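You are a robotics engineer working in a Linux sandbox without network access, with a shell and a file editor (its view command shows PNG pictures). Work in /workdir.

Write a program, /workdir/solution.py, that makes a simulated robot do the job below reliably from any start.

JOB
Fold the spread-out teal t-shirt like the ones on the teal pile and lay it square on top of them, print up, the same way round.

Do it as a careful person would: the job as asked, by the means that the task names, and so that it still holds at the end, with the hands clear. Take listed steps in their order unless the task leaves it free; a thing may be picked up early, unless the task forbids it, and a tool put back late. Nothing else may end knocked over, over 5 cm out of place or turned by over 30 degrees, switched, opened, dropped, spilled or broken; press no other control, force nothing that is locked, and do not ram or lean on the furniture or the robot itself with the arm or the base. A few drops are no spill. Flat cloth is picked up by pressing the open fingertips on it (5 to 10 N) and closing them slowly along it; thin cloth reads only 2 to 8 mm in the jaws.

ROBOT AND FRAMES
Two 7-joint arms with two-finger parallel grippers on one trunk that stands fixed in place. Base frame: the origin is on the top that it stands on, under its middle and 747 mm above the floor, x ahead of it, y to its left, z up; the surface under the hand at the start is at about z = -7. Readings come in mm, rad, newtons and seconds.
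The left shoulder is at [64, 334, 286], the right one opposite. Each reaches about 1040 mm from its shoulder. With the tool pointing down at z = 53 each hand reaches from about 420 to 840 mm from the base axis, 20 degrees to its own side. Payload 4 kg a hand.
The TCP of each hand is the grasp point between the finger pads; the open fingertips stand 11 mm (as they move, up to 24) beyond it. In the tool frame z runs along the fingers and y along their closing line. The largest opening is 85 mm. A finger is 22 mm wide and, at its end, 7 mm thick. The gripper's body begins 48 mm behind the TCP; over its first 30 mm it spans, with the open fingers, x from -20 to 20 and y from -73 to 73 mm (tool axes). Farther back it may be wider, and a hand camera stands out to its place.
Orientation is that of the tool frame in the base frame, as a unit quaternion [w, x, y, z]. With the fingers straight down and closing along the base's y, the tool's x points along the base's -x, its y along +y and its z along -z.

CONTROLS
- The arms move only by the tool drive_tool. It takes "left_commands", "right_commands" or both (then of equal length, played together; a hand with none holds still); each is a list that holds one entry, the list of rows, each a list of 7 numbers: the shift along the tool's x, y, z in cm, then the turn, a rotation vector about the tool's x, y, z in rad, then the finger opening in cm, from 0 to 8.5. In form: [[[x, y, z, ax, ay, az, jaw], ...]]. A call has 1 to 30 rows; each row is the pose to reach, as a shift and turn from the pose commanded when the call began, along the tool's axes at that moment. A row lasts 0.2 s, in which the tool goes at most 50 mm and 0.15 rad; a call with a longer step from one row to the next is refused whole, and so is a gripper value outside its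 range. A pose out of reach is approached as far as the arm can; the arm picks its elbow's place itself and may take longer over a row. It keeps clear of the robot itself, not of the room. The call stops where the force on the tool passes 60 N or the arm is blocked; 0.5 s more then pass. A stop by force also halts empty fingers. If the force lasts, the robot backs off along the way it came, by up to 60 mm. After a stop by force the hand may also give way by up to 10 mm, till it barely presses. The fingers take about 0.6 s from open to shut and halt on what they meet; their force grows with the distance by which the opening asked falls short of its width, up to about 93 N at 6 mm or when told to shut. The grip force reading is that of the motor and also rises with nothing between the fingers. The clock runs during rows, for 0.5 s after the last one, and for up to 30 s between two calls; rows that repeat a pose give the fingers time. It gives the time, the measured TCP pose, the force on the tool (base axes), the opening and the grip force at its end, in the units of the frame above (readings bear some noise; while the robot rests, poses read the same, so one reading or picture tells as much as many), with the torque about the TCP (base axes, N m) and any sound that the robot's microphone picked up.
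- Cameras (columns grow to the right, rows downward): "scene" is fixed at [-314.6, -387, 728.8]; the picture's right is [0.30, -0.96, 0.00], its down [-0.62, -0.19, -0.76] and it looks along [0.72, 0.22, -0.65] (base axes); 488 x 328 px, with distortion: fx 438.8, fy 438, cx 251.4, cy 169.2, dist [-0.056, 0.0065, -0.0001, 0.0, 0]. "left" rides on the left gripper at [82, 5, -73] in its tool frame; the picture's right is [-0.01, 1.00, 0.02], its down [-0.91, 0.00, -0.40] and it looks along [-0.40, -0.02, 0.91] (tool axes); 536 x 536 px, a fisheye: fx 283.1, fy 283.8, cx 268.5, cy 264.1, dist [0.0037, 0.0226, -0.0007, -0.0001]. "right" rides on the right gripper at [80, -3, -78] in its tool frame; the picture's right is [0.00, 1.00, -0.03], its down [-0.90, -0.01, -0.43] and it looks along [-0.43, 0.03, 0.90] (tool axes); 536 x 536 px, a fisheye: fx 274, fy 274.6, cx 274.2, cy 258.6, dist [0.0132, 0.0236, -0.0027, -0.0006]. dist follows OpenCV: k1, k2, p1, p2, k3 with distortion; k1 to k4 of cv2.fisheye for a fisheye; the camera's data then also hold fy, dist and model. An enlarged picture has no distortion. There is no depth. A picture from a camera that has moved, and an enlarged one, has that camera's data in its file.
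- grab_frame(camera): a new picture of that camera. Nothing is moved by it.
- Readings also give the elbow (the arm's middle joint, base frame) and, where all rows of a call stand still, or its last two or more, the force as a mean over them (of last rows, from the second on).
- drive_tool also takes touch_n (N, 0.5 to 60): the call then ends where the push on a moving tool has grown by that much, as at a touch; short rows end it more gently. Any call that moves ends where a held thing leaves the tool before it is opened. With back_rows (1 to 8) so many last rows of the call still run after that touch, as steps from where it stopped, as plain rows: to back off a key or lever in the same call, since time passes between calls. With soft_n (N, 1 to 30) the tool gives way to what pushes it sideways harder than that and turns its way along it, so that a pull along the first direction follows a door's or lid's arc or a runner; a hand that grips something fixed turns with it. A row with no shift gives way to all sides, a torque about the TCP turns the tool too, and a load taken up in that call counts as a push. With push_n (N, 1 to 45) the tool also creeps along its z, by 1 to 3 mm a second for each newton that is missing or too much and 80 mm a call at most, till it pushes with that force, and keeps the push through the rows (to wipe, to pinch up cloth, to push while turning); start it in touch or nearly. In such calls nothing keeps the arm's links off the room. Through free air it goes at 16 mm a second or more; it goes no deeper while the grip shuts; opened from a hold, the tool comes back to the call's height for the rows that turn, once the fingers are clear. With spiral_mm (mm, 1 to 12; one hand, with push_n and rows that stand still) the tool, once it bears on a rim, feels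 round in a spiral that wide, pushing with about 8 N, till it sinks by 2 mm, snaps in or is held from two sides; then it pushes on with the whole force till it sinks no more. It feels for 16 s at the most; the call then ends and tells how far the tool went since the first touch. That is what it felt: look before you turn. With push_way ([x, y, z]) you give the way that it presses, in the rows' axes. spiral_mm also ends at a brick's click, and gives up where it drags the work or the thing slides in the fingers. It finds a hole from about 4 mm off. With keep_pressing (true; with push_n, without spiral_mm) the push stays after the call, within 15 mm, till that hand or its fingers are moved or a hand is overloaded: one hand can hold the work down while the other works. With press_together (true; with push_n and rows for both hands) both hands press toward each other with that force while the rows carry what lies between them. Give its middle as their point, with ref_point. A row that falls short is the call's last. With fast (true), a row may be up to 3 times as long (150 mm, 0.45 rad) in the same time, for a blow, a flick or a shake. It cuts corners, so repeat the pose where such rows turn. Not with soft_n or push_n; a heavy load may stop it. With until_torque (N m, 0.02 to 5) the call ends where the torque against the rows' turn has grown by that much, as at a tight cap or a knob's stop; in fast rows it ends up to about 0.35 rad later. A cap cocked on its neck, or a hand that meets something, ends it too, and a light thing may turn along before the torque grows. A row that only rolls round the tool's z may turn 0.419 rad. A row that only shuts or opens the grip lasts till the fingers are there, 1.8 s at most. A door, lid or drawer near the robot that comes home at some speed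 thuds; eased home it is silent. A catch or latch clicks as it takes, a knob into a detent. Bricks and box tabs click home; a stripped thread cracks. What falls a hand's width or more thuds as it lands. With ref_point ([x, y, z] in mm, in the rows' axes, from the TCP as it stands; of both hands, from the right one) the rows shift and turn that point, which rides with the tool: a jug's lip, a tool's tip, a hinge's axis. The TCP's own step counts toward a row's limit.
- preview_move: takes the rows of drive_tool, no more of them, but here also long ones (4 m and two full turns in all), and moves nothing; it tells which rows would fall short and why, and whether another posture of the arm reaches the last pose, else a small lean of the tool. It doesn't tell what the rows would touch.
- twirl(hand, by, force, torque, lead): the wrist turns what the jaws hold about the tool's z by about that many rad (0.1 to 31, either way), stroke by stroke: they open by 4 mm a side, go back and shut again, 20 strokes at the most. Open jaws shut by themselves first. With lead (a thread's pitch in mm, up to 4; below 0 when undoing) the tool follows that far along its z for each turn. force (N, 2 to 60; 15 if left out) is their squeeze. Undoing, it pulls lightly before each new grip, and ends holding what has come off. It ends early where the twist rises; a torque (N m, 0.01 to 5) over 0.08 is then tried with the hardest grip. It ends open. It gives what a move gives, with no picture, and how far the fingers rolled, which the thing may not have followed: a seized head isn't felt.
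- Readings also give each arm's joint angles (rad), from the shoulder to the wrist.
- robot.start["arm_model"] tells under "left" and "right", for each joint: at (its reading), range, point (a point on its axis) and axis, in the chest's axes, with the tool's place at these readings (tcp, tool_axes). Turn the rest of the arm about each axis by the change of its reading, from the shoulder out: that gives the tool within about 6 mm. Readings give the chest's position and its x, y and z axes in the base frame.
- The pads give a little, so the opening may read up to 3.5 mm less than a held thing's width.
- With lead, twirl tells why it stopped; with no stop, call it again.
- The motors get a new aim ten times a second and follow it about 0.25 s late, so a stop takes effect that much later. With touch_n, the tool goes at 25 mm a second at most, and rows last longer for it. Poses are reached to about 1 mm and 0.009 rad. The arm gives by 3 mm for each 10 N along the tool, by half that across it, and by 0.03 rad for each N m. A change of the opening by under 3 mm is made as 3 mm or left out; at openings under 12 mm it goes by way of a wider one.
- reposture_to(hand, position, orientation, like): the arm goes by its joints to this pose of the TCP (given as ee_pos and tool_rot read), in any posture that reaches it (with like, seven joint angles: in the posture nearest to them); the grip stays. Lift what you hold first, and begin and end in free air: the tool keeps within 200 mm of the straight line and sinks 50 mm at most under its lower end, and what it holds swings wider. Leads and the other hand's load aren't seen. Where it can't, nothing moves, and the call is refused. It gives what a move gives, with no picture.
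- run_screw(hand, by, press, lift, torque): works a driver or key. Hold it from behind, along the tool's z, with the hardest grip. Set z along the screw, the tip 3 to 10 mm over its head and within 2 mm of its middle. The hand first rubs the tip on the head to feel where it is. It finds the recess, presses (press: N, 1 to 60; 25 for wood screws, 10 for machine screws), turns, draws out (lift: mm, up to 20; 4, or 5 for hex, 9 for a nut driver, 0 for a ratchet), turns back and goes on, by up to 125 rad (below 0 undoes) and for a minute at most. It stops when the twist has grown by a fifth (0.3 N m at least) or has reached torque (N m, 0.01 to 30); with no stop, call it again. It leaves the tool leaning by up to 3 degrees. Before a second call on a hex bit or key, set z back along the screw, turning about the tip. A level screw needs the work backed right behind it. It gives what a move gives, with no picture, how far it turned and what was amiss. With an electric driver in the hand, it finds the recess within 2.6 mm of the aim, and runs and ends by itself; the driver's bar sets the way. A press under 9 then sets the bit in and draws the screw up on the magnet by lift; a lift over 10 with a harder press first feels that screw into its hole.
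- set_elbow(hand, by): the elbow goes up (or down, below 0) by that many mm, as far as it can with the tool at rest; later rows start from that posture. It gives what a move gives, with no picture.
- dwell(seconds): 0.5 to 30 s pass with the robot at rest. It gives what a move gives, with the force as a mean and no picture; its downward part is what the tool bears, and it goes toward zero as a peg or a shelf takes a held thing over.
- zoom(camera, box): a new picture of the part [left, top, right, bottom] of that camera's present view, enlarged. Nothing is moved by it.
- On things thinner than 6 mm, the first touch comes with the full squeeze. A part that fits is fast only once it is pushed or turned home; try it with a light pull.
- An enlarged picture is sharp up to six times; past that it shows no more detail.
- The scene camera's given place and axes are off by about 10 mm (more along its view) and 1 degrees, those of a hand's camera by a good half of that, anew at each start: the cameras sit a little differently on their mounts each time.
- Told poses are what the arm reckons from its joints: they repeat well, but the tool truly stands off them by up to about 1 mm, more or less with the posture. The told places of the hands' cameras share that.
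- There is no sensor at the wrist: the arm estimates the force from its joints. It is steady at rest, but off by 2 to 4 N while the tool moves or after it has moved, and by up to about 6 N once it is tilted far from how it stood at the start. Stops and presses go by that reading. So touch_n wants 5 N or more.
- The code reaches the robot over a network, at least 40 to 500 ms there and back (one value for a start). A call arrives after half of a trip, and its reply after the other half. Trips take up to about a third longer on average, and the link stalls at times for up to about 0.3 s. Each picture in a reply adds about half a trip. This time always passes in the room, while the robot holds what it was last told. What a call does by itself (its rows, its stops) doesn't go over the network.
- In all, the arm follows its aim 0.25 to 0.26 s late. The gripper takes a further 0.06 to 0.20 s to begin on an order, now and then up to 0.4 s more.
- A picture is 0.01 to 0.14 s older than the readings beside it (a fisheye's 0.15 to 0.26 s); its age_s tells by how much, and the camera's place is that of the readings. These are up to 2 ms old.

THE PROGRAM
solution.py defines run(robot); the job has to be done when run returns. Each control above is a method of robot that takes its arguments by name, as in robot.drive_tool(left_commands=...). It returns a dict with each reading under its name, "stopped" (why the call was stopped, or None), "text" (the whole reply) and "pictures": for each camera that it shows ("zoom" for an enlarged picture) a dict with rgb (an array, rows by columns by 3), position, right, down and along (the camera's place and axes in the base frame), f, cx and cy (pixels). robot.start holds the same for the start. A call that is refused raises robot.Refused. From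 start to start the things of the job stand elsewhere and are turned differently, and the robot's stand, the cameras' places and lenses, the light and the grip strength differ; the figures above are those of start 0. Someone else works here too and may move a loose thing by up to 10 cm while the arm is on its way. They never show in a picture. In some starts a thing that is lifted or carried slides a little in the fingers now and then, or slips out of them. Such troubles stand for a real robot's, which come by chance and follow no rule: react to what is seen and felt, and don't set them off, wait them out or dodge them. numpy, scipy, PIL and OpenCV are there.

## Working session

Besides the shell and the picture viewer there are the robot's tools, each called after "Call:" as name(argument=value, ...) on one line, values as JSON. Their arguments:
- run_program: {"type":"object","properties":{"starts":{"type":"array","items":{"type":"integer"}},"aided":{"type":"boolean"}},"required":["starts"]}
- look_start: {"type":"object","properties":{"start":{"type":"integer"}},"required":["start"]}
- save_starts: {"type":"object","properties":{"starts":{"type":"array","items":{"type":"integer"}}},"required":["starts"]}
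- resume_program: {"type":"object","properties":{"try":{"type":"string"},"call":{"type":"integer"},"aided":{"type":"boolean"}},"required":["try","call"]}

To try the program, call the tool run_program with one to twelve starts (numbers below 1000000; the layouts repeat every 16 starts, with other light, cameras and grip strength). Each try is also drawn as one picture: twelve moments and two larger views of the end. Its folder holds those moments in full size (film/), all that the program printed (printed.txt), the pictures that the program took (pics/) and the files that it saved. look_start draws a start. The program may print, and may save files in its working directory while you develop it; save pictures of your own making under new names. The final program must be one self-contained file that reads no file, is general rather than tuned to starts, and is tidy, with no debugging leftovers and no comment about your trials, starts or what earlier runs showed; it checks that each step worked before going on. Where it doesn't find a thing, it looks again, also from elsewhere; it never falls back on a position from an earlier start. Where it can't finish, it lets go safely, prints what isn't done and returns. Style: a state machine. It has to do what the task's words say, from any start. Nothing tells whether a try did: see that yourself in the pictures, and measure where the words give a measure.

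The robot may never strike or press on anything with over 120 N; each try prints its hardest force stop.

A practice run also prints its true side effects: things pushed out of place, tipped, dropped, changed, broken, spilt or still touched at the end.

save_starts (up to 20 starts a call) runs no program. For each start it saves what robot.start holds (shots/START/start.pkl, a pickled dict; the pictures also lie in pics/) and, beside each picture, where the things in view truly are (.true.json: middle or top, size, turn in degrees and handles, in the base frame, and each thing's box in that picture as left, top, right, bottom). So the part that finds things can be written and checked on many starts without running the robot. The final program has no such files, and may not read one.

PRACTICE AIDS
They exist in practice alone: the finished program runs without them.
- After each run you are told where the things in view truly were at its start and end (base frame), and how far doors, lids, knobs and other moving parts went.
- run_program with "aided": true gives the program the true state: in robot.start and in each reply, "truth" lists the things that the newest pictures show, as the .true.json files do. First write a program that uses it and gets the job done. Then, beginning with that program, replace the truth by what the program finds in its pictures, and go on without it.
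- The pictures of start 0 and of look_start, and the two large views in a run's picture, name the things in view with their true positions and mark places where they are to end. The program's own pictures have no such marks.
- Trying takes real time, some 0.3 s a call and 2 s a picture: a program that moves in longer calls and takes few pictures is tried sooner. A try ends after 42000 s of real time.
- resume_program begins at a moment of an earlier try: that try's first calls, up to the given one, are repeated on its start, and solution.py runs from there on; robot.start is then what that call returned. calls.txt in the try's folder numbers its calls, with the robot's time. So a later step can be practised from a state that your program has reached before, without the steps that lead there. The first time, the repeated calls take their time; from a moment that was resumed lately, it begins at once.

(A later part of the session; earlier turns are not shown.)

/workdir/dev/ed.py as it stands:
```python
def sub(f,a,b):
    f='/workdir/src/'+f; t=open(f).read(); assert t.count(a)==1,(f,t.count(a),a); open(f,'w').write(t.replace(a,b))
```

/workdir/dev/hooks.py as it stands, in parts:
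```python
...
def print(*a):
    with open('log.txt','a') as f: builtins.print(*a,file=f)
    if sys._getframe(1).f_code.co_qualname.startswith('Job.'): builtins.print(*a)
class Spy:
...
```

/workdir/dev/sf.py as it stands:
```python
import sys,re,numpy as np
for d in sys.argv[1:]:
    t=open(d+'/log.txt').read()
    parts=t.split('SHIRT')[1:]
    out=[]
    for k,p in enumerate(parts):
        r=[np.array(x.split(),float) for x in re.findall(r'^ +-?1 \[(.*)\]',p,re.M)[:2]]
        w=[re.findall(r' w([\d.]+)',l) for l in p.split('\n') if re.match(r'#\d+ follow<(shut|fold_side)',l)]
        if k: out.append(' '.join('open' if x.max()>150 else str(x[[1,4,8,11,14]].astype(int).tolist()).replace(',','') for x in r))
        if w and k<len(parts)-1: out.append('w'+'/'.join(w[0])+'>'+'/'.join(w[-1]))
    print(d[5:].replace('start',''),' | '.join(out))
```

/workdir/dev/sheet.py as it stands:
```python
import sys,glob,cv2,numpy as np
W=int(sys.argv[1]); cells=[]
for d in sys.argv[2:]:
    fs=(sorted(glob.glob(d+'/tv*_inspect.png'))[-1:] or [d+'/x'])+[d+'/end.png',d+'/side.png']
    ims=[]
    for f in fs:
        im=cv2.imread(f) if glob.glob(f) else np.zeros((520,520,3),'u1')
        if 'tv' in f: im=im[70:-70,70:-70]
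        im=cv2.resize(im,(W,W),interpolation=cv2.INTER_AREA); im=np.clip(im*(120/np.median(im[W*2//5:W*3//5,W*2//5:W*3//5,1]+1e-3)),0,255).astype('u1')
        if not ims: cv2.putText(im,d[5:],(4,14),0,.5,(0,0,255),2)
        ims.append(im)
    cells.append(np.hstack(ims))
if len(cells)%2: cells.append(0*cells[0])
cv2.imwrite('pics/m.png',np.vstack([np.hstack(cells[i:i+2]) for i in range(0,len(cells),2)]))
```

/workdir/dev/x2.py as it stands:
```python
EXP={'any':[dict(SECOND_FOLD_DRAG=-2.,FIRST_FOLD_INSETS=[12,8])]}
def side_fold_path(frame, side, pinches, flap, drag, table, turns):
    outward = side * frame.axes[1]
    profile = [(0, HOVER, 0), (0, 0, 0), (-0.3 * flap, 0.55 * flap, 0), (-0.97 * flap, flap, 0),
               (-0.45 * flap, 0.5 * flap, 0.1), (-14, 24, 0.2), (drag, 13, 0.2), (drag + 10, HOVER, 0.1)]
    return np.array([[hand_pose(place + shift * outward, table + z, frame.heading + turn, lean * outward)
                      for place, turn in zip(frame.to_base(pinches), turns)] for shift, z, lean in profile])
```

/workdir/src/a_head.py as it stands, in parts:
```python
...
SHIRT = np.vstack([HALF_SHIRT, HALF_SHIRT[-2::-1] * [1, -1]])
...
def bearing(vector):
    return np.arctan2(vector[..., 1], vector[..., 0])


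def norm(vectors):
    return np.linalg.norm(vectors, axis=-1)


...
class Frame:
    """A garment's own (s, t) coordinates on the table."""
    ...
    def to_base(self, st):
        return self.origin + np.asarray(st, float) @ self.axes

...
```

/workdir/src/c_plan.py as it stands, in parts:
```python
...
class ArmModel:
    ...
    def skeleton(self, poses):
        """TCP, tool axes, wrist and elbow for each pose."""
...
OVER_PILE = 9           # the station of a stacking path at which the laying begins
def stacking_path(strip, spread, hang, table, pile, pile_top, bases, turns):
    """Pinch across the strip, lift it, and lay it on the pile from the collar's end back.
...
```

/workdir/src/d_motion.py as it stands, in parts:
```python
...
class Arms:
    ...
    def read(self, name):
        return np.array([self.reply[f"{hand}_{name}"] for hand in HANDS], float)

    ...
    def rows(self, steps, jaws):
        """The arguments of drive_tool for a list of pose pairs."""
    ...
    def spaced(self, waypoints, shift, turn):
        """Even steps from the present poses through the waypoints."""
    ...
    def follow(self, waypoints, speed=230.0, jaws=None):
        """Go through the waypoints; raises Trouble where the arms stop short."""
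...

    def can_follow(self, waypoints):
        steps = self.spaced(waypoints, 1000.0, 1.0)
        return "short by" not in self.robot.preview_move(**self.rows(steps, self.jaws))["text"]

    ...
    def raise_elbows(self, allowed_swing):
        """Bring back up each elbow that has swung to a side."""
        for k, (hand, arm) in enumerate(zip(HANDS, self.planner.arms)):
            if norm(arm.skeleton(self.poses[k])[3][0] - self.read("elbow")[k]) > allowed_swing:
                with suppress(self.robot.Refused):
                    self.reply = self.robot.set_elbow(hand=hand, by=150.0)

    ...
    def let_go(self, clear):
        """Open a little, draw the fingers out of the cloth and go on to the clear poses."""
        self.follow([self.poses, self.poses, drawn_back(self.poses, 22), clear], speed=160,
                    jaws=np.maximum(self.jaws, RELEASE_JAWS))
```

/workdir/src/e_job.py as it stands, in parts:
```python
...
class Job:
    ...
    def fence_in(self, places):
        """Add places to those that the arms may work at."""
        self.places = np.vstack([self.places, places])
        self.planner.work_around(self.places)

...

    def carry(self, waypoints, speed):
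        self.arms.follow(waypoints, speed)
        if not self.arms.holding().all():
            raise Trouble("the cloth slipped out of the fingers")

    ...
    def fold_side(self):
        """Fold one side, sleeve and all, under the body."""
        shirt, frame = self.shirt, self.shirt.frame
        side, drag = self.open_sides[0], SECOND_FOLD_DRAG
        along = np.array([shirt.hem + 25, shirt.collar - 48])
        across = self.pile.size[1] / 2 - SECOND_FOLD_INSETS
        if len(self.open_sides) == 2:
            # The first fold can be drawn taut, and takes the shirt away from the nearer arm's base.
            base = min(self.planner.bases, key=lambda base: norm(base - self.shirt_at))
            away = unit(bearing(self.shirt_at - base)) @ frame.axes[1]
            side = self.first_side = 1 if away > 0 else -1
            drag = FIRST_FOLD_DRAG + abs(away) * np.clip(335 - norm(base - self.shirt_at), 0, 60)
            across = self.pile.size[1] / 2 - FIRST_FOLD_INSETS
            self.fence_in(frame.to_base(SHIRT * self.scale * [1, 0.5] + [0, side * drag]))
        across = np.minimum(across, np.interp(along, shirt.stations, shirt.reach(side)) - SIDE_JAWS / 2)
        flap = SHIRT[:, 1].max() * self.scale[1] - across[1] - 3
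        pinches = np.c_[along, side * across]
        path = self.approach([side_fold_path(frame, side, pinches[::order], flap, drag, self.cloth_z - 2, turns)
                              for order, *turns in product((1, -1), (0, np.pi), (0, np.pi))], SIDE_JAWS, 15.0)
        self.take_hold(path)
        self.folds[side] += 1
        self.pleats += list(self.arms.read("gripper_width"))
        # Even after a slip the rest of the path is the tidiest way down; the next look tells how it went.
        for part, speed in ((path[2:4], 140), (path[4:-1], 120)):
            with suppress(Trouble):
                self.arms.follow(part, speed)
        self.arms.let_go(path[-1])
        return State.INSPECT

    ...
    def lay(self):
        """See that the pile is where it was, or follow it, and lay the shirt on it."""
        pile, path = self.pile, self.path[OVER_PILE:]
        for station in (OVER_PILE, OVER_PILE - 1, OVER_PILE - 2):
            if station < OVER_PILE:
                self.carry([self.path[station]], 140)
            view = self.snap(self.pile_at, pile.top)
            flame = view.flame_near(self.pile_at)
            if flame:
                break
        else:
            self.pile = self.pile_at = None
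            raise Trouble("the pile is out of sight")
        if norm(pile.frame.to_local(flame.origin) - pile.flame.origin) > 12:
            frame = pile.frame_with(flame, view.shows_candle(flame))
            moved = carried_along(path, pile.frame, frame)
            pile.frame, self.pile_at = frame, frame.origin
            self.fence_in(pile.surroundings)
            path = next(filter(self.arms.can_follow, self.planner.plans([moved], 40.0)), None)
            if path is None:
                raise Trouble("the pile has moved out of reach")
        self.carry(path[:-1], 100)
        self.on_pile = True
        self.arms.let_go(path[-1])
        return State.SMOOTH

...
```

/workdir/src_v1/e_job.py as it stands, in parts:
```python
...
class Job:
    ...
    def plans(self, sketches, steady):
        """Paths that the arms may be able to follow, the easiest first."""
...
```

```bash
cd /workdir && python3 dev/sf.py runs/030_* && python3 dev/st.py runs/030_* && python3 dev/fl.py runs/030_* && python3 dev/sheet.py 250 runs/030_*; for s in 82 66; do sed -n '/== lift/,$p' runs/030_start$s/log.txt | grep -v TRUTH | grep -v TPILE | cut -c1-330 | head -70; echo; done
```

```text
030_36 w4.5/3.5>2.9/3.5 | [75 76 73 73 74] open | w2.9/3.5>2.9/3.5 | [70 71 71 72 73] [67 66 70 71 72] | w4.8/8.0>4.8/8.0 | [75 70 66 69 73] [65 67 73 71 72]
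030_39 w1.3/2.3>1.3/2.3 | [75 66 64 65 68] open | w2.3/2.3>2.3/2.3 | [74 70 67 64 65] [61 62 67 69 68]
030_66 w2.3/3.6>2.1/3.6 | [74 75 72 73 71] open | w2.1/2.7>2.1/2.7 | [70 67 69 70 71] [83 84 84 84 80] | [72 68 70 70 70] [82 85 87 86 81]
030_67 w3.7/4.4>3.7/4.4 | [75 73 71 68 69] open | w2.8/3.7>2.8/3.7 | [66 63 62 62 63] [65 64 65 66 66]
030_76 w2.9/1.6>2.3/1.6 | open [64 66 69 71 73] | w2.3/2.3>2.3/2.3 | [63 65 66 67 70] [68 68 69 69 70]
030_77 w2.9/3.6>2.9/3.6 | [72 71 71 72 71] open | w3.1/2.9>3.1/2.9 | [73 73 73 73 73] [71 73 76 76 70]
030_78 w2.8/2.5>2.8/2.5 | [64 68 68 69 69] open | w2.5/1.9>2.5/1.9 | [69 70 68 68 68] [64 64 67 69 69]
030_79 w2.7/2.3>2.7/2.3 | [76 75 72 72 70] open | w3.6/2.7>3.6/2.7 | [63 65 66 66 69] [72 71 72 70 68]
030_80 w2.7/2.4>2.4/2.4 | [71 70 68 67 69] open | w2.7/2.4>2.7/2.4 | [70 71 71 70 72] [70 70 72 74 74]
030_82 w4.3/3.1>4.3/3.1 | [75 74 72 73 74] open | w3.7/3.1>3.1/2.8 | [74 74 70 69 70] [63 64 65 68 69]
030_84 w2.7/2.7>2.7/2.7 | [76 74 72 71 72] open | w2.7/2.7>2.7/2.7 | [69 69 67 66 69] [65 63 66 67 68] | w4.0/6.7>4.0/6.7 | [70 69 64 65 68] [70 67 64 67 69]
030_85 w2.7/2.3>2.7/2.3 | open [68 69 70 72 72] | w2.7/4.2>2.7/4.2 | [68 69 68 68 70] [65 66 69 70 72]
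start36 54 -2.0 [12, 8] L [75 66 73] R [65 73 72] pitch 0.0 0.13 w 6.4/7.7 F 6.9/6.1
      [-97 -75] [87 80] flame [-25 3] 2 dz 41 hem [56 8 8][56 -20 12] slv [-3 7][5 7] neck [73 3 4] mid [-17 2 14] top 34
start39 54 -2.0 [12, 8] L [74 67 65] R [61 67 68] pitch 0.0 0.0 w 6.1/6.7 F 4.8/4.1
      [-96 -78] [93 70] flame [-16 -5] 5 dz 35 hem [57 33 8][51 7 9] slv [9 33][11 -53] neck [79 6 2] mid [-13 -1 14] top 34
start66 54 -2.0 [12, 8] L [72 70 70] R [82 87 81] pitch -0.27 0.1 w 6.1/4.8 F 6.3/6.2
start67 54 -2.0 [12, 8] L [66 62 63] R [65 65 66] pitch 0.0 -0.0 w 6.4/6.9 F 7.8/6.1
      [-92 -75] [93 77] flame [-19 3] 5 dz 26 hem [65 9 5][68 -46 7] slv [11 41][16 -66] neck [79 5 2] mid [-10 -2 13] top 34
start76 54 -2.0 [12, 8] L [63 66 70] R [68 69 70] pitch 0.0 0.0 w 7.3/6.5 F 5.6/4.9
      [-86 -76] [87 78] flame [-18 4] 2 dz 38 hem [53 6 7][75 -28 4] slv [21 7][29 -25] neck [78 9 2] mid [-4 0 15] top 36
start77 54 -2.0 [12, 8] L [73 73 73] R [71 76 70] pitch 0.0 -0.0 w 4.7/6.8 F 5.6/5.3
      [-98 -83] [96 90] flame [-23 1] 1 dz 26 hem [61 28 6][59 -36 9] slv [23 35][26 -25] neck [76 3 4] mid [-15 0 13] top 38
start78 54 -2.0 [12, 8] L [69 68 68] R [64 67 69] pitch 0.0 0.0 w 6.8/4.3 F 6.9/5.3
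      [-92 -81] [93 81] flame [-16 1] 2 dz 32 hem [66 5 9][59 -43 5] slv [21 34][26 -31] neck [85 6 2] mid [-7 -4 13] top 32
start79 54 -2.0 [12, 8] L [63 66 69] R [72 72 68] pitch 0.0 -0.0 w 4.8/6.7 F 6.4/6.6
      [-91 -78] [104 79] flame [-2 2] 1 dz 36 hem [52 22 11][39 -43 9] slv [11 -32][7 -9] neck [94 4 -1] mid [-7 1 15] top 38
start80 54 -2.0 [12, 8] L [70 71 72] R [70 72 74] pitch 0.0 -0.0 w 4.8/6.8 F 6.0/6.8
      [-91 -79] [97 80] flame [-17 1] 2 dz 24 hem [67 35 9][71 -38 8] slv [21 44][22 -40] neck [79 5 5] mid [-7 -2 13] top 36
start82 54 -2.0 [12, 8] L [74 70 70] R [63 65 69] pitch -0.31 0.13 w 5.9/6.8 F 4.5/5.9
      [-73 -78] [106 73] flame [10 -4] 0 dz 38 hem [74 13 5][61 -16 10] slv [35 37][28 -58] neck [98 1 -9] mid [5 -4 20] top 50
start84 54 -2.0 [12, 8] L [70 64 68] R [70 64 69] pitch 0.0 0.13 w 4.4/6.7 F 6.3/5.9
      [-86 -79] [91 74] flame [-15 1] 0 dz 26 hem [75 17 5][71 -21 10] slv [23 48][13 -59] neck [83 0 2] mid [-6 0 13] top 32
start85 54 -2.0 [12, 8] L [68 68 70] R [65 69 72] pitch 0.0 0.0 w 6.8/6.8 F 6.2/6.2
      [-84 -78] [94 85] flame [-10 4] 1 dz 26 hem [64 21 16][72 -25 8] slv [29 40][46 -32] neck [86 3 1] mid [0 0 12] top 30
030_36 | f1 r 75 66 73 c  24   0   7 ext  80 w6.4  | f2 r 65 73 72 c  10   5  20 ext  75 w7.7 
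030_39 | f1 r 74 67 65 c  24  27  33 ext  70 w6.1  | f2 r 61 67 68 c   1  -5  -6 ext  78 w6.7 
030_67 | f1 r 66 62 63 c   5  13   8 ext  77 w6.4  | f2 r 65 65 66 c   5  31  45 ext  75 w6.9 
030_76 | f2 r 63 66 70 c   3  11   5 ext  78 w7.3  | f1 r 68 69 70 c  24  18  27 ext  76 w6.5 
030_77 | f1 r 73 73 73 c  23  27  27 ext  90 w4.7  | f2 r 71 76 70 c  19  25  36 ext  83 w6.8 
030_78 | f1 r 69 68 68 c  13   5   4 ext  81 w6.8  | f2 r 64 67 69 c   2  18  43 ext  81 w4.3 
030_79 | f1 r 63 66 69 c  10  12  21 ext  79 w4.8  | f2 r 72 72 68 c  11  21  43 ext  78 w6.7 
030_80 | f1 r 70 71 72 c  24  29  35 ext  80 w4.8  | f2 r 70 72 74 c  15  22  37 ext  79 w6.8 
030_82 | f1 r 74 70 70 c  22  11  13 ext  73 w5.9  | f2 r 63 65 69 c   1   3  16 ext  78 w6.8 
030_84 | f1 r 70 64 68 c  24   5  16 ext  74 w4.4  | f2 r 70 64 69 c  14  14  21 ext  79 w6.7 
030_85 | f2 r 68 68 70 c  11  19  20 ext  85 w6.8  | f1 r 65 69 72 c  11  27  25 ext  78 w6.8 
== lift after call 54
PLAN 1.2 1 [[276.86, 13.68, 0.83, -1.76, -0.29, 0.0], [256.85, -89.76, 0.83, -1.76, 0.15, 0.0]] [[-0.31, 0.26], [0.14, -0.08]]
#55 follow<travel t120.2 r511 [278,20,113] Fz0.4 w54.2 g0.1 q[0.5,0.4,-0.3,2.2,-0.3,0.4,1.2] | [256,-94,113] Fz0.0 w53.6 g0.0 q[0.8,0.3,0.0,2.4,-0.3,0.4,-2.3]
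PREVIEW left hand would fall short: row 12, 13, 14 (row 12: the arm would meet the other arm; short by 35.0 mm and 0.035 rad; no clear posture reaches the last pose from here; it does with the tool turned by [-0.209, 0.157, -0.017] rad about the base axes)
PLAN 1.3 1 [[276.86, 13.68, 0.83, -1.76, -0.31, 0.0], [256.85, -89.76, 0.83, -1.76, 0.13, 0.0]] [[-0.31, 0.27], [0.12, -0.01]]
#57 follow<travel t124.9 r514 [278,20,113] Fz-0.3 w54.2 g0.1 q[0.5,0.4,-0.3,2.2,-0.3,0.4,1.2] | [256,-93,113] Fz-0.3 w53.6 g0.0 q[0.8,0.3,0.0,2.4,-0.3,0.4,-2.3]
PREVIEW every row is in reach
#59 follow<take_hold t126.7 r519 [279,24,35] Fz0.8 w54.2 g0.1 q[0.4,0.6,-0.4,2.3,-0.3,0.1,1.3] | [256,-94,36] Fz-1.0 w53.6 g0.0 q[0.7,0.5,-0.1,2.4,-0.4,0.1,-2.2]
#60 press<take_hold t128.9 r544 [279,22,28] Fz2.0 w54.2 g0.1 q[0.4,0.7,-0.4,2.3,-0.3,0.1,1.3] | [256,-93,24] Fz6.8 w53.9 g0.8 q[0.7,0.6,-0.1,2.4,-0.4,0.0,-2.2]
#61 press<take_hold t131.0 r572 [279,20,23] Fz4.5 w54.9 g0.5 q[0.5,0.7,-0.4,2.3,-0.3,0.1,1.3] | [256,-93,25] Fz5.9 w53.9 g1.2 q[0.7,0.6,-0.1,2.4,-0.4,0.0,-2.2]
#63 follow<shut t134.2 r626 [279,19,27] Fz11.7 w6.5 g21.9 q[0.4,0.7,-0.4,2.3,-0.3,0.1,1.3] | [257,-92,28] Fz15.7 w6.8 g24.7 q[0.7,0.6,-0.1,2.4,-0.4,0.1,-2.2]
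#64 follow<carry t140.3 r731 [298,-466,236] Fz0.3 w5.9 g20.5 q[1.1,1.2,-0.3,0.1,-0.1,1.4,0.2] | [307,-582,239] Fz-0.6 w6.8 g24.1 q[-0.3,0.4,0.9,1.7,-0.4,1.4,-0.1]
== lay after call 64
#66 follow<carry t144.3 r801 [172,-482,111] Fz0.8 w5.9 g20.9 q[1.3,1.3,-0.2,0.2,-0.0,1.3,0.1] | [178,-598,108] Fz-1.1 w6.8 g24.0 q[-0.6,0.5,0.9,2.2,-0.5,0.9,0.3]
   !! left hand out of reach, approached as far as the arm can: row 14 (row 14: the arm would meet the other arm; short by 5.0 mm and 0.0 rad)
LAY: a pose was out of reach
== recover after call 66
#67 follow<put_down t145.3 r821 [173,-482,99] Fz0.9 w5.9 g21.3 q[1.3,1.3,-0.2,0.3,-0.0,1.2,0.1] | [178,-598,99] Fz-0.2 w6.8 g24.4 q[-0.6,0.5,0.8,2.2,-0.5,0.8,0.3]
#68 follow<let_go t147.7 r853 [186,-451,181] Fz1.0 w23.9 g0.1 q[1.3,1.1,-0.2,0.4,-0.0,1.3,0.1] | [180,-611,189] Fz-2.1 w23.9 g0.0 q[-0.5,0.3,1.0,2.0,-0.3,1.1,0.1]
== verify after call 68
#69 follow<travel t152.4 r855 [210,176,364] Fz0.3 w23.9 g0.0 q[0.7,-0.2,-0.0,1.9,-0.0,1.5,0.0] | [200,-365,275] Fz-1.4 w23.9 g0.0 q[0.2,-0.4,0.3,2.3,0.1,1.3,-1.2]
#72 follow<travel t158.7 r860 [210,175,364] Fz0.3 w23.9 g0.0 q[0.7,-0.2,-0.0,1.9,-0.0,1.5,0.0] | [177,-498,276] Fz-1.1 w23.9 g0.0 q[0.3,-0.4,0.8,2.2,0.3,1.3,-0.6]
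#73 raise_elbows<travel t161.6 r861 [210,175,364] Fz0.3 w23.9 g0.0 q[0.7,-0.2,-0.0,1.9,-0.0,1.5,0.0] | [177,-498,275] Fz-1.3 w23.9 g0.0 q[-0.7,-0.2,0.2,2.2,0.0,1.2,-0.1]
   !! right hand out of reach, approached as far as the arm can: row 1
PILE [ 219.394 -537.13 ] 6.865382690586401 [177.625 150.051] Frame(origin=array([-6.127, -1.664]), heading=np.float64(0.0016573281416226299)) 74.65538914728934
END [-73. -78.] [106.  73.] flame [10. -4.] 0 dz 38
The shirt lies folded on the pile.
#77 follow<travel t168.3 r866 [197,-327,45] Fz1.6 w23.9 g0.0 q[1.2,1.0,-0.1,1.9,0.1,-0.7,0.1] | [177,-497,336] Fz-0.9 w23.9 g0.1 q[-0.7,-0.3,0.2,2.0,0.1,1.4,-0.1]

== lift after call 59
PLAN 1.3 1 [[278.43, 17.08, 0.59, -1.75, -0.25, 0.0], [256.77, -104.44, 0.59, -1.75, 0.09, 0.0]] [[-0.28, 0.26], [0.09, -0.07]]
#60 follow<travel t125.7 r511 [279,21,112] Fz1.9 w54.0 g0.1 q[0.8,0.4,-0.0,2.1,-0.3,0.5,1.2] | [257,-109,113] Fz-1.1 w54.0 g0.1 q[0.9,0.3,0.1,2.4,-0.2,0.5,-2.3]
PREVIEW left hand would fall short: row 11, 12, 13, 14 (row 11: the arm would meet the other arm; short by 7.0 mm and 0.0 rad; no clear posture reaches the last pose from here; it does with the tool turned by [-0.209, 0.157, -0.017] rad about the base axes)
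PLAN 1.4 0 [[278.43, 17.08, 0.59, -1.75, -0.25, 0.0], [256.77, -104.44, 0.59, -1.75, 0.12, 0.0]] [[-0.28, 0.28], [0.11, -0.08]]
#62 follow<travel t130.3 r515 [278,22,112] Fz1.0 w54.0 g0.0 q[0.7,0.4,-0.1,2.2,-0.3,0.5,1.2] | [255,-109,112] Fz-1.0 w54.0 g0.1 q[0.9,0.3,0.1,2.4,-0.3,0.4,-2.2]
PREVIEW left hand would fall short: row 12, 13 (row 12: the arm would meet the other arm; short by 36.0 mm and 0.052 rad; another posture of the arm reaches the last pose)
PLAN 1.5 0 [[278.43, 17.08, 0.59, -1.75, -0.27, 0.0], [256.77, -104.44, 0.59, -1.75, 0.09, 0.0]] [[-0.28, 0.26], [0.09, -0.03]]
#64 follow<travel t134.9 r518 [279,21,112] Fz1.8 w54.0 g0.0 q[0.8,0.4,-0.0,2.1,-0.3,0.5,1.2] | [256,-108,112] Fz0.9 w54.0 g0.0 q[0.9,0.3,0.1,2.3,-0.2,0.5,-2.3]
PREVIEW every row is in reach
#66 follow<take_hold t136.4 r522 [280,27,34] Fz1.2 w54.0 g0.1 q[0.5,0.6,-0.3,2.3,-0.4,0.1,1.4] | [256,-109,36] Fz1.1 w54.0 g0.0 q[0.8,0.5,-0.0,2.4,-0.4,0.1,-2.2]
#67 press<take_hold t138.5 r543 [279,25,28] Fz3.1 w54.0 g0.5 q[0.5,0.6,-0.3,2.3,-0.4,0.1,1.4] | [256,-108,26] Fz1.0 w54.0 g0.0 q[0.8,0.6,-0.0,2.4,-0.4,0.1,-2.2]
#68 press<take_hold t140.6 r567 [279,23,24] Fz4.9 w54.0 g0.6 q[0.5,0.7,-0.3,2.3,-0.4,0.1,1.4] | [256,-108,22] Fz6.5 w54.0 g1.5 q[0.8,0.6,-0.0,2.4,-0.4,0.1,-2.2]
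LIFT: the shirt has moved
== recover after call 69
#70 follow<let_go t142.8 r589 [283,47,108] Fz-0.2 w54.0 g0.1 q[0.5,0.4,-0.2,2.2,-0.4,0.4,1.4] | [254,-116,110] Fz-0.4 w54.0 g0.0 q[0.9,0.3,0.2,2.4,-0.2,0.5,-2.3]
== inspect after call 70
#71 follow<travel t147.4 r591 [210,176,362] Fz-0.9 w54.0 g0.0 q[0.6,-0.2,-0.2,1.9,-0.0,1.5,1.9] | [257,-28,365] Fz-2.3 w54.0 g0.0 q[1.1,0.1,0.1,1.6,-0.0,1.5,-2.1]
SHIRT [85.743 -4.01 ] -10.383403324023615 8.216325267561722 359.3109399748875
    1 [72. 72. 71. 70. 68. 68. 69. 68. 70. 70. 70. 70. 70. 71. 70. 71.]
    -1 [81. 82. 83. 84. 85. 86. 87. 87. 87. 87. 86. 86. 85. 83. 81. 78.]
== lift after call 73
PLAN 1.3 1 [[279.58, 17.98, 0.59, -1.75, -0.25, -0.0], [256.75, -107.33, 0.59, -1.75, 0.09, 0.0]] [[-0.28, 0.25], [0.09, -0.07]]
#74 follow<travel t154.6 r597 [280,23,112] Fz0.9 w54.0 g0.1 q[0.7,0.4,-0.2,2.1,-0.1,0.5,1.0] | [256,-110,112] Fz0.6 w54.0 g0.0 q[0.9,0.3,0.2,2.4,-0.2,0.5,-2.3]
PREVIEW left hand would fall short: row 11, 12, 13, 14 (row 11: the arm would meet the other arm; short by 5.0 mm and 0.0 rad; no clear posture reaches the last pose from here; it does with the tool turned by [-0.209, 0.157, -0.017] rad about the base axes)
PLAN 1.4 0 [[279.58, 17.98, 0.59, -1.75, -0.25, 0.0], [256.75, -107.33, 0.59, -1.75, 0.1, 0.0]] [[-0.28, 0.28], [0.1, -0.08]]
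#76 follow<travel t159.2 r600 [280,23,112] Fz0.7 w54.0 g0.1 q[0.6,0.4,-0.2,2.1,-0.2,0.5,1.0] | [256,-110,113] Fz1.3 w54.0 g0.0 q[0.9,0.3,0.1,2.4,-0.3,0.4,-2.3]
PREVIEW left hand would fall short: row 12, 13 (row 12: the arm would meet the other arm; short by 39.0 mm and 0.052 rad; another posture of the arm reaches the last pose)
PLAN 1.5 1 [[279.58, 17.98, 0.59, -1.75, -0.27, 0.0], [256.75, -107.33, 0.59, -1.75, 0.09, -0.0]] [[-0.28, 0.26], [0.08, -0.03]]
#78 follow<travel t163.8 r603 [280,22,112] Fz0.5 w54.0 g0.0 q[0.7,0.4,-0.2,2.1,-0.1,0.5,1.0] | [256,-110,112] Fz1.1 w54.0 g0.0 q[1.0,0.3,0.2,2.3,-0.2,0.5,-2.3]
PREVIEW left hand would fall short: row 13, 14, 17 (row 13: the arm would meet the other arm; short by 5.0 mm and 0.0 rad; no clear posture reaches the last pose from here; it does with the tool turned by [-0.209, 0.157, -0.017] rad about the base axes)
PLAN 1.5 0 [[279.58, 17.98, 0.59, -1.75, -0.27, 0.0], [256.75, -107.33, 0.59, -1.75, 0.1, 0.0]] [[-0.28, 0.28], [0.1, -0.04]]
#80 follow<travel t168.4 r607 [280,23,112] Fz1.5 w54.0 g0.0 q[0.6,0.4,-0.2,2.2,-0.2,0.5,1.1] | [256,-110,112] Fz0.6 w54.0 g0.1 q[0.9,0.3,0.2,2.4,-0.3,0.4,-2.2]
PREVIEW every row is in reach
#82 follow<take_hold t169.9 r610 [280,28,34] Fz-0.1 w54.0 g0.0 q[0.5,0.6,-0.3,2.2,-0.2,0.1,1.2] | [256,-111,35] Fz0.1 w54.0 g0.1 q[0.8,0.5,-0.0,2.4,-0.5,0.1,-2.1]
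#83 press<take_hold t172.1 r626 [280,26,27] Fz4.4 w54.0 g0.0 q[0.5,0.6,-0.3,2.3,-0.2,0.1,1.2] | [256,-111,26] Fz2.8 w54.0 g0.0 q[0.7,0.6,-0.0,2.4,-0.5,0.1,-2.1]
#84 press<take_hold t174.1 r650 [280,25,24] Fz6.3 w54.0 g0.3 q[0.5,0.7,-0.3,2.3,-0.2,0.1,1.2] | [256,-110,22] Fz6.2 w54.0 g1.1 q[0.7,0.6,-0.1,2.4,-0.5,0.1,-2.1]
#86 follow<shut t180.4 r749 [281,24,27] Fz9.4 w6.3 g28.6 q[0.5,0.7,-0.3,2.3,-0.2,0.1,1.2] | [257,-109,26] Fz15.9 w6.1 g24.9 q[0.7,0.6,-0.0,2.4,-0.5,0.1,-2.1]
#87 follow<carry t186.5 r833 [296,-456,237] Fz-1.4 w6.1 g27.4 q[1.1,1.2,-0.3,0.1,-0.0,1.4,0.2] | [309,-592,238] Fz-0.7 w4.8 g60.8 q[-0.2,0.5,1.0,1.7,-0.5,1.4,-0.1]
== lay after call 87
#89 follow<carry t189.6 r880 [211,-468,143] Fz1.7 w6.1 g26.6 q[1.3,1.3,-0.2,0.2,0.0,1.3,0.1] | [213,-603,135] Fz1.4 w4.8 g61.0 q[-0.4,0.5,1.0,2.1,-0.5,1.0,0.3]
   !! left hand out of reach, approached as far as the arm can: row 10 (row 10: the arm would meet the other arm; short by 13.0 mm and 0.017 rad)
LAY: a pose was out of reach
== recover after call 89
#90 follow<put_down t190.9 r899 [212,-468,98] Fz-1.3 w6.1 g27.5 q[1.3,1.3,-0.2,0.4,0.0,1.2,0.1] | [214,-604,100] Fz1.3 w4.8 g61.0 q[-0.5,0.6,0.9,2.1,-0.6,0.9,0.3]
#91 follow<let_go t193.7 r929 [222,-436,182] Fz0.0 w23.5 g0.1 q[1.2,1.1,-0.2,0.5,0.0,1.2,0.1] | [216,-619,188] Fz-0.4 w23.5 g0.1 q[-0.4,0.5,1.0,1.9,-0.4,1.2,0.2]
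== verify after call 91
#92 follow<travel t198.3 r933 [208,176,363] Fz0.1 w23.5 g0.0 q[0.7,-0.2,-0.1,1.9,-0.0,1.5,0.0] | [200,-366,275] Fz-1.8 w23.5 g0.0 q[0.4,-0.4,0.3,2.3,0.2,1.3,-1.2]
#93 raise_elbows<travel t199.8 r934 [208,176,363] Fz0.4 w23.5 g0.0 q[0.7,-0.2,-0.1,1.9,-0.0,1.5,0.0] | [200,-366,275] Fz0.2 w23.5 g0.0 q[0.1,-0.4,0.2,2.3,0.1,1.3,-1.1]
   !! right hand out of reach, approached as far as the arm can: row 1
#96 follow<travel t205.7 r939 [208,176,363] Fz0.4 w23.5 g0.1 q[0.7,-0.2,-0.1,1.9,-0.0,1.5,0.0] | [176,-499,276] Fz-0.6 w23.5 g0.0 q[0.1,-0.4,0.8,2.2,0.3,1.3,-0.4]
#97 raise_elbows<travel t207.7 r940 [208,176,363] Fz0.4 w23.5 g0.1 q[0.7,-0.2,-0.1,1.9,-0.0,1.5,0.0] | [176,-500,275] Fz-1.0 w23.5 g0.1 q[-0.5,-0.2,0.4,2.2,0.1,1.2,-0.2]
   !! right hand out of reach, approached as far as the arm can: row 1
VERIFY: no print shows on the pile
== recover after call 99
== verify after call 99
#100 follow<travel t213.7 r944 [208,176,363] Fz0.4 w23.5 g0.2 q[0.7,-0.2,-0.1,1.9,-0.0,1.5,0.0] | [176,-388,275] Fz0.0 w23.5 g0.0 q[-0.3,-0.4,0.1,2.3,0.0,1.3,-0.1]
#103 follow<travel t219.6 r948 [208,176,363] Fz0.4 w23.5 g0.0 q[0.7,-0.2,-0.1,1.9,-0.0,1.5,0.0] | [177,-500,276] Fz-0.3 w23.5 g0.0 q[-0.5,-0.2,0.4,2.2,0.1,1.2,-0.1]
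VERIFY: no print shows on the pile
== recover after call 105
== verify after call 105
#106 follow<travel t225.5 r952 [208,176,363] Fz0.4 w23.5 g0.1 q[0.7,-0.2,-0.1,1.9,-0.0,1.5,0.0] | [177,-387,275] Fz1.4 w23.5 g0.1 q[-0.3,-0.4,0.1,2.3,0.0,1.3,-0.1]
#109 follow<travel t231.3 r957 [208,176,363] Fz0.4 w23.5 g0.1 q[0.7,-0.2,-0.1,1.9,-0.0,1.5,0.0] | [176,-500,275] Fz-0.3 w23.5 g0.0 q[-0.5,-0.2,0.4,2.2,0.1,1.2,-0.1]
VERIFY: no print shows on the pile
== recover after call 111
== verify after call 111
#112 follow<travel t237.2 r961 [208,176,363] Fz0.4 w23.5 g0.0 q[0.7,-0.2,-0.1,1.9,-0.0,1.5,0.0] | [177,-388,275] Fz0.5 w23.5 g0.1 q[-0.3,-0.4,0.1,2.3,0.0,1.3,-0.1]
#115 follow<travel t243.2 r965 [208,176,363] Fz0.4 w23.5 g0.1 q[0.7,-0.2,-0.1,1.9,-0.0,1.5,0.0] | [176,-500,275] Fz-1.6 w23.5 g0.0 q[-0.5,-0.2,0.4,2.2,0.1,1.2,-0.1]
VERIFY: no print shows on the pile
Not done: the shirt is not shown to lie neatly on the pile (no print shows on the pile).
```

View /workdir/pics/m.png

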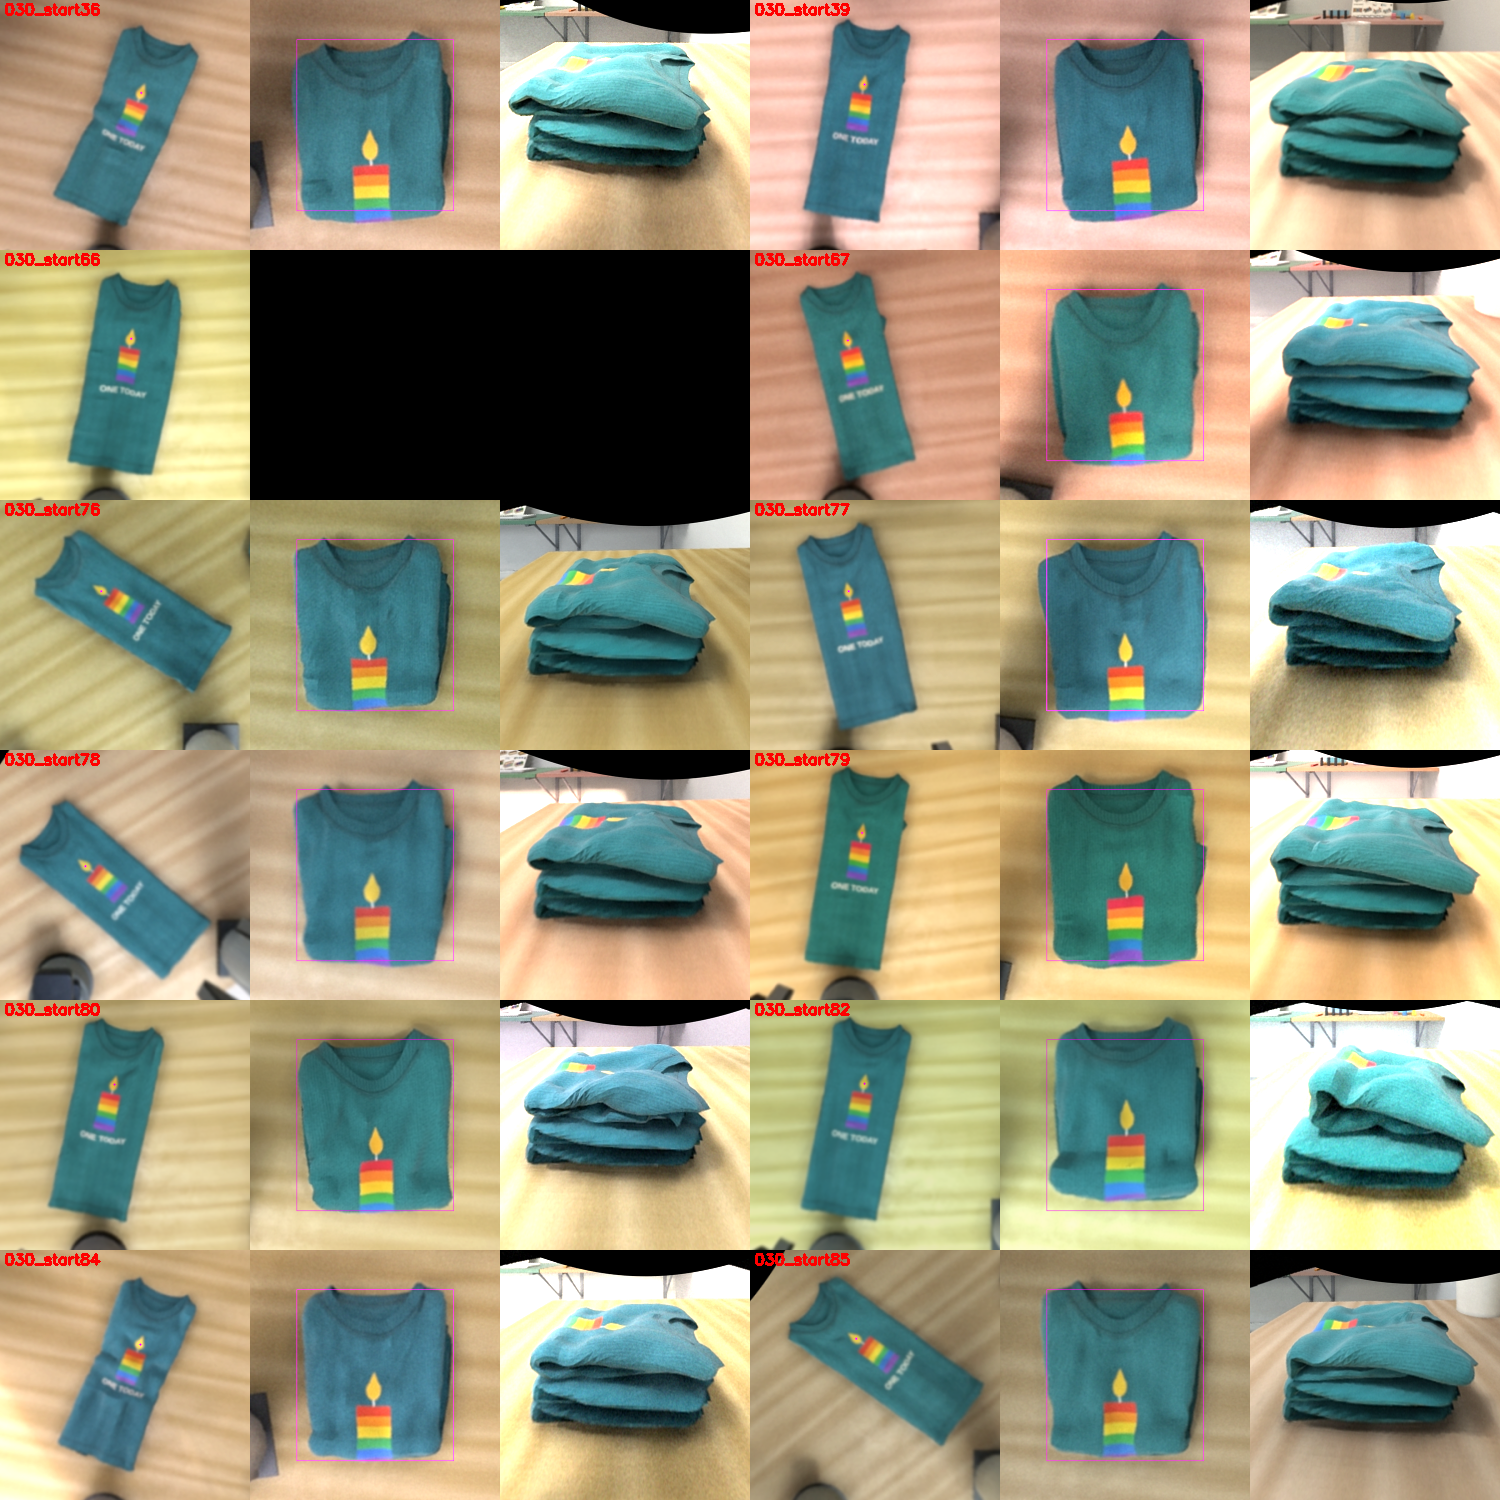

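```bash
cd /workdir && cat dev/ed.py; grep -h '!!' runs/02[0-9]_*/log.txt runs/030_*/log.txt | sed -E 's/[0-9]+\.[0-9]+/N/g; s/[0-9]+/n/g' | sort | uniq -c | sort -rn | head -20; grep -B1 -h 'out of reach.*short by' runs/02[0-9]_*/log.txt | grep -o '^#[0-9]* [a-z_<]*' | cut -d' ' -f2 | sort | uniq -c; for d in runs/029_* runs/025_*; do echo -n "$d "; grep 'follow<carry' $d/log.txt | head -1 | grep -o 'q\[[^]]*\]' | tr '\n' ' '; sed -n '/== lift/,/== lay/p' $d/log.txt | grep -c PREVIEW; done; ls dev
```

```text
def sub(f,a,b):
    f='/workdir/src/'+f; t=open(f).read(); assert t.count(a)==1,(f,t.count(a),a); open(f,'w').write(t.replace(a,b))
    380    !! right hand out of reach, approached as far as the arm can: row n
    118    !! left hand out of reach, approached as far as the arm can: row n
      7    !! right hand out of reach, approached as far as the arm can: row n (row n: joint n, n at its end (n is at the shoulder); short by N mm and N rad)
      7    !! left hand out of reach, approached as far as the arm can: row n (row n: the arm would meet the robot's body; short by N mm and N rad)
      2    !! left hand out of reach, approached as far as the arm can: row n (row n: the arm would meet the other arm; short by N mm and N rad)
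      1    !! right hand out of reach, approached as far as the arm can: row n (row n: joint n at its end (n is at the shoulder); short by N mm and N rad)
      1    !! left hand out of reach, approached as far as the arm can: row n (row n: joint n, n at its end (n is at the shoulder); short by N mm and N rad)
      1    !! left hand out of reach, approached as far as the arm can: row n (row n: joint n at its end (n is at the shoulder); short by N mm and N rad)
      5 follow<_f
      1 follow<run
      9 follow<travel
runs/029_start76 q[1.1,1.1,0.1,0.3,-0.0,1.3,-0.1] q[-0.1,0.7,0.5,1.2,-0.5,1.6,-0.3] 1
runs/029_start77 q[1.0,1.2,-0.5,0.2,0.2,1.5,0.3] q[-0.4,0.3,0.5,1.8,-0.4,1.3,-0.4] 1
runs/029_start78 q[1.1,1.1,0.2,0.4,-0.2,1.4,-0.1] q[-0.6,0.6,-0.4,1.3,0.1,1.4,-0.7] 4
runs/029_start79 q[1.1,1.2,0.1,0.2,-0.4,1.5,0.2] q[-0.5,0.4,0.4,1.7,-0.3,1.3,-0.4] 1
runs/029_start80 q[1.1,1.2,0.1,0.2,-0.4,1.4,0.3] q[-0.5,0.4,0.6,1.7,-0.4,1.4,-0.3] 1
runs/029_start81 q[1.1,1.1,0.0,0.3,0.0,1.3,-0.1] q[-0.1,0.7,0.6,1.3,-0.4,1.6,-0.3] 1
runs/029_start82 q[1.1,1.2,-0.2,0.1,-0.2,1.4,0.2] q[1.2,-0.6,1.9,1.8,0.3,1.2,-0.9] 4
runs/029_start83 q[1.0,0.9,-0.5,0.8,0.4,1.1,0.0] q[-0.4,0.3,0.4,1.8,-0.4,1.3,-0.4] 1
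runs/029_start84 q[1.2,1.2,0.2,0.2,-0.6,1.4,0.4] q[0.9,-0.6,1.7,1.9,0.4,1.3,-1.1] 2
runs/029_start85 q[1.3,1.0,0.4,0.5,-0.0,1.3,2.9] q[0.1,0.6,0.7,1.5,-0.5,1.4,-0.2] 1
runs/029_start87 q[1.3,1.2,-0.0,0.2,-0.0,1.4,0.2] q[-0.5,0.4,0.6,1.7,-0.3,1.4,-0.3] 1
runs/029_start90 q[0.6,0.3,-0.5,2.1,-0.7,0.4,-1.8] q[1.5,-0.2,-0.3,2.5,0.5,1.2,-0.7] 3
runs/025_start24 q[1.2,1.1,-0.1,0.2,0.1,1.4,0.1] q[-0.4,0.4,0.4,1.6,-0.4,1.4,-0.3] 1
runs/025_start36 q[1.2,1.2,-0.1,0.2,-0.4,1.4,0.4] q[0.9,-0.6,1.7,1.9,0.4,1.3,-1.1] 4
runs/025_start39 q[1.1,1.2,-0.2,0.2,-0.2,1.3,0.2] q[-0.4,0.4,0.7,1.7,-0.4,1.4,-0.2] 1
runs/025_start42 q[0.6,0.3,-0.5,2.1,-0.7,0.4,-1.8] q[1.5,-0.2,-0.3,2.5,0.5,1.2,-0.7] 3
runs/025_start54 q[1.1,1.2,-0.1,0.2,-0.3,1.4,0.3] q[-0.5,0.4,0.5,1.7,-0.3,1.4,-0.4] 1
runs/025_start58 q[0.5,0.3,-0.6,2.0,-0.7,0.4,-1.8] q[1.5,-0.2,-0.3,2.5,0.5,1.2,-0.7] 3
runs/025_start59 q[1.0,0.8,-0.3,1.0,0.2,1.0,-0.0] q[-0.3,0.3,0.4,1.9,-0.4,1.2,-0.4] 2
runs/025_start66 q[1.3,1.2,-0.3,0.2,0.2,1.4,0.1] q[1.5,-0.6,2.0,1.7,0.3,1.3,-0.9] 1
runs/025_start67 q[0.9,0.9,-0.6,0.9,0.4,1.0,0.0] q[-0.3,0.3,0.4,1.8,-0.4,1.3,-0.5] 1
runs/025_start71 q[1.1,1.2,-0.3,0.2,-0.1,1.3,0.2] q[-0.3,0.5,0.9,1.7,-0.4,1.4,-0.1] 9
runs/025_start74 q[0.6,0.3,-0.5,2.1,-0.7,0.4,-1.7] q[1.6,-0.2,-0.2,2.5,0.5,1.2,-0.7] 3
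runs/025_start75 q[1.1,0.8,-0.1,0.9,0.1,1.1,0.1] q[-0.1,0.3,0.6,1.9,-0.4,1.3,-0.4] 1
cam.py
e1.py
e2.py
e3.py
e4.py
e5.py
e6.py
e7.py
ed.py
fake.py
faults.py
fl.py
hooks.py
lg.sh
lib.py
mk.sh
mkstarts.py
mont.py
outline.py
p1.py
pr.py
pr2.py
pr3.py
pr4.py
probe.py
pw.py
q2.py
replay.py
sf.py
sheet.py
sig.py
sl.py
st.py
starts.py
v1.py
v2.py
v3.py
v4.py
x.py
x2.py
```

```bash
cd /workdir && ls runs/030_start66; sed -n 84,92p runs/030_start66/calls.txt | cut -c1-600; grep -E '^(PILE|CAL|SHIRT)' runs/030_start66/log.txt runs/030_start82/log.txt; cat dev/pr4.py | head -60
```

```text
calls.txt
film
film.png
log.txt
pics
printed.txt
solution.py
tv04_search.png
tv05_search.png
tv06_calibrate.png
tv07_calibrate.png
tv08_calibrate.png
tv09_measure_pile.png
tv10_measure_pile.png
tv11_measure_pile.png
tv12_inspect.png
tv13_fold_side.png
tv14_inspect.png
tv15_fold_side.png
tv16_inspect.png
tv17_lift.png
tv18_inspect.png
tv19_lift.png
tv20_lay.png
tv21_verify.png
tv22_verify.png
tv23_verify.png
tv24_verify.png
tv25_verify.png
tv26_verify.png
tv27_verify.png
tv28_verify.png
84 174.1 s drive_tool
85 174.3 s grab_frame
86 180.4 s drive_tool
87 186.5 s drive_tool
88 186.7 s grab_frame
89 189.6 s drive_tool
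90 190.9 s drive_tool
91 193.7 s drive_tool
92 198.3 s drive_tool
runs/030_start66/log.txt:CAL [ 1.086  5.466  5.949  0.011  0.005 -0.017] 4.474200547414948 [0.985 0.985]
runs/030_start66/log.txt:PILE [ 202.803 -537.111] 6.970809464834319 [172.825 161.855] Frame(origin=array([-25.58 ,   7.425]), heading=np.float64(0.010235750578751077)) 37.98296039989074
runs/030_start66/log.txt:SHIRT [  74.418 -103.733] -11.09465913415595 -0.43051942218518247 354.2139580455384
runs/030_start66/log.txt:SHIRT [92.607 -4.569] -9.677260600706123 2.936026037552751 354.2752711961115
runs/030_start66/log.txt:SHIRT [87.677 -2.911] -10.629095290691412 4.434530913120511 358.2716635947993
runs/030_start66/log.txt:SHIRT [85.743 -4.01 ] -10.383403324023615 8.216325267561722 359.3109399748875
runs/030_start82/log.txt:CAL [-1.036 -5.976 -2.743 -0.004 -0.     0.001] -1.5726192030903807 [0.987 0.987]
runs/030_start82/log.txt:PILE [ 202.732 -536.508] 6.932514221406521 [172.655 160.783] Frame(origin=array([-25.98 ,   7.291]), heading=np.float64(0.009586459147103321)) 32.062628170014726
runs/030_start82/log.txt:SHIRT [  72.929 -102.088] -11.17005471669028 0.16151470131855633 355.07718436228765
runs/030_start82/log.txt:SHIRT [92.172 -4.691] -9.629093239850691 1.4012848836059832 354.192093602807
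runs/030_start82/log.txt:SHIRT [85.279 -9.845] -9.595804955195968 4.308275736889717 357.1615257281324
runs/030_start82/log.txt:PILE [ 219.394 -537.13 ] 6.865382690586401 [177.625 150.051] Frame(origin=array([-6.127, -1.664]), heading=np.float64(0.0016573281416226299)) 74.65538914728934
import sys; sys.path.insert(0,'dev')
from pr import *
ok=[p for d in D if not d[5] for p in np.linspace(d[4][-2],d[4][-1],4)]
GG=[gaps(p) for p in ok]
G=np.array([g[0] for g in GG]); O=np.array([g[2][1] for g in GG])
print('left hand balls vs right arm (min ok gap)'); print(np.minimum(G.min(0),99)[:17].astype(int))
print('own'); print(np.minimum(O.min(0),99).astype(int))
print('mast',np.array([g[1][0] for g in GG]).min(0)[:11,:8].astype(int),np.array([g[1][1] for g in GG]).min(0)[:11,:8].astype(int),sep='\n')
```

```bash
cd /workdir && python3 - <<'EOF'
import sys; sys.path.insert(0,'dev')
from ed import sub
sub('e_job.py','''    def carry(self, waypoints, speed):
        self.arms.follow(waypoints, speed)
        if not''','''    def carry(self, waypoints, speed):
        self.arms.persist(waypoints, speed)
        if not''')
sub('d_motion.py','''    def can_follow(self''','''    def persist(self, waypoints, speed, tries=3):
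        """Follow the waypoints; where an arm falls short, bring the elbows back up and go on from there."""
        try:
            self.follow(waypoints, speed)
        except Trouble:
            if self.reply["stopped"] or tries == 1:
                raise
            self.raise_elbows(5)
            nearest = norm((waypoints - self.poses)[..., :3]).sum(1).argmin()
            self.persist(waypoints[nearest:], speed, tries - 1)

    def can_follow(self''')
sub('e_job.py','''                self.arms.follow(part, speed)''','''                self.arms.persist(part, speed)''')
sub('e_job.py','''self.carry([self.path[station]], 140)''','''self.carry(self.path[[station]], 140)''')
EOF
cat > dev/r1.py <<'EOF'
def run(robot):
    j=Job(Spy(robot)); a=j.arms
    is66=a.read('gripper_width')[1]<5.5
    if is66: pile=Frame(np.array([202.803,-537.111]),np.radians(6.97)); p=np.array([[279.58, 17.98],[256.75, -107.33]]); n=4; collar,hem=359.3,8.2
    else: pile=Frame(np.array([202.732,-536.508]),np.radians(6.93)); p=np.array([[276.86, 13.68],[256.85, -89.76]]); n=2; collar,hem=357.2,4.3
    strip=Frame(p.mean(0),bearing(p[0]-p[1])-np.pi/2); length=collar-(hem+collar)/2-3-27
    top=a.poses[:,2].mean()-25-length-4-5
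    j.fence_in(np.vstack([Frame(np.array([74.,-103]),np.radians(-11)).to_base(SHIRT),Frame(np.array([88.,-3]),np.radians(-10)).to_base(SHIRT*[1,.8]),pile.to_base(1.6*np.array([(86,80),(-86,80),(86,-80),(-86,-80)]))]))
    target=Frame(pile.to_base([86.4+4-length,-2]),pile.heading)
    sk=[stacking_path(strip,norm(p[0]-p[1])/2,length+4,.6,target,top+5,j.planner.bases,t) for t in product((0,np.pi),repeat=2)]
    for i,path in enumerate(j.planner.plans(sk,40.)):
        if i+1==n: break
    print(path[OVER_PILE],a.poses, a.read('elbow'),[m.skeleton(q)[3] for m,q in zip(j.planner.arms,a.poses)])
    a.can_follow(path[OVER_PILE:])
    a.robot.preview_move(**a.rows(a.spaced(path[OVER_PILE:-1],20.,.145),a.jaws))
    a.jaws=np.zeros(2)
    try: j.carry(path[OVER_PILE:-1],100)
    except Trouble as e: print('TROUBLE',e)
    print(a.read('elbow'),[m.skeleton(q)[3] for m,q in zip(j.planner.arms,a.poses)])
    a.let_go(path[-1])
EOF
sh dev/mk.sh dev/x2.py dev/r1.py
```

```text
(no output)
```

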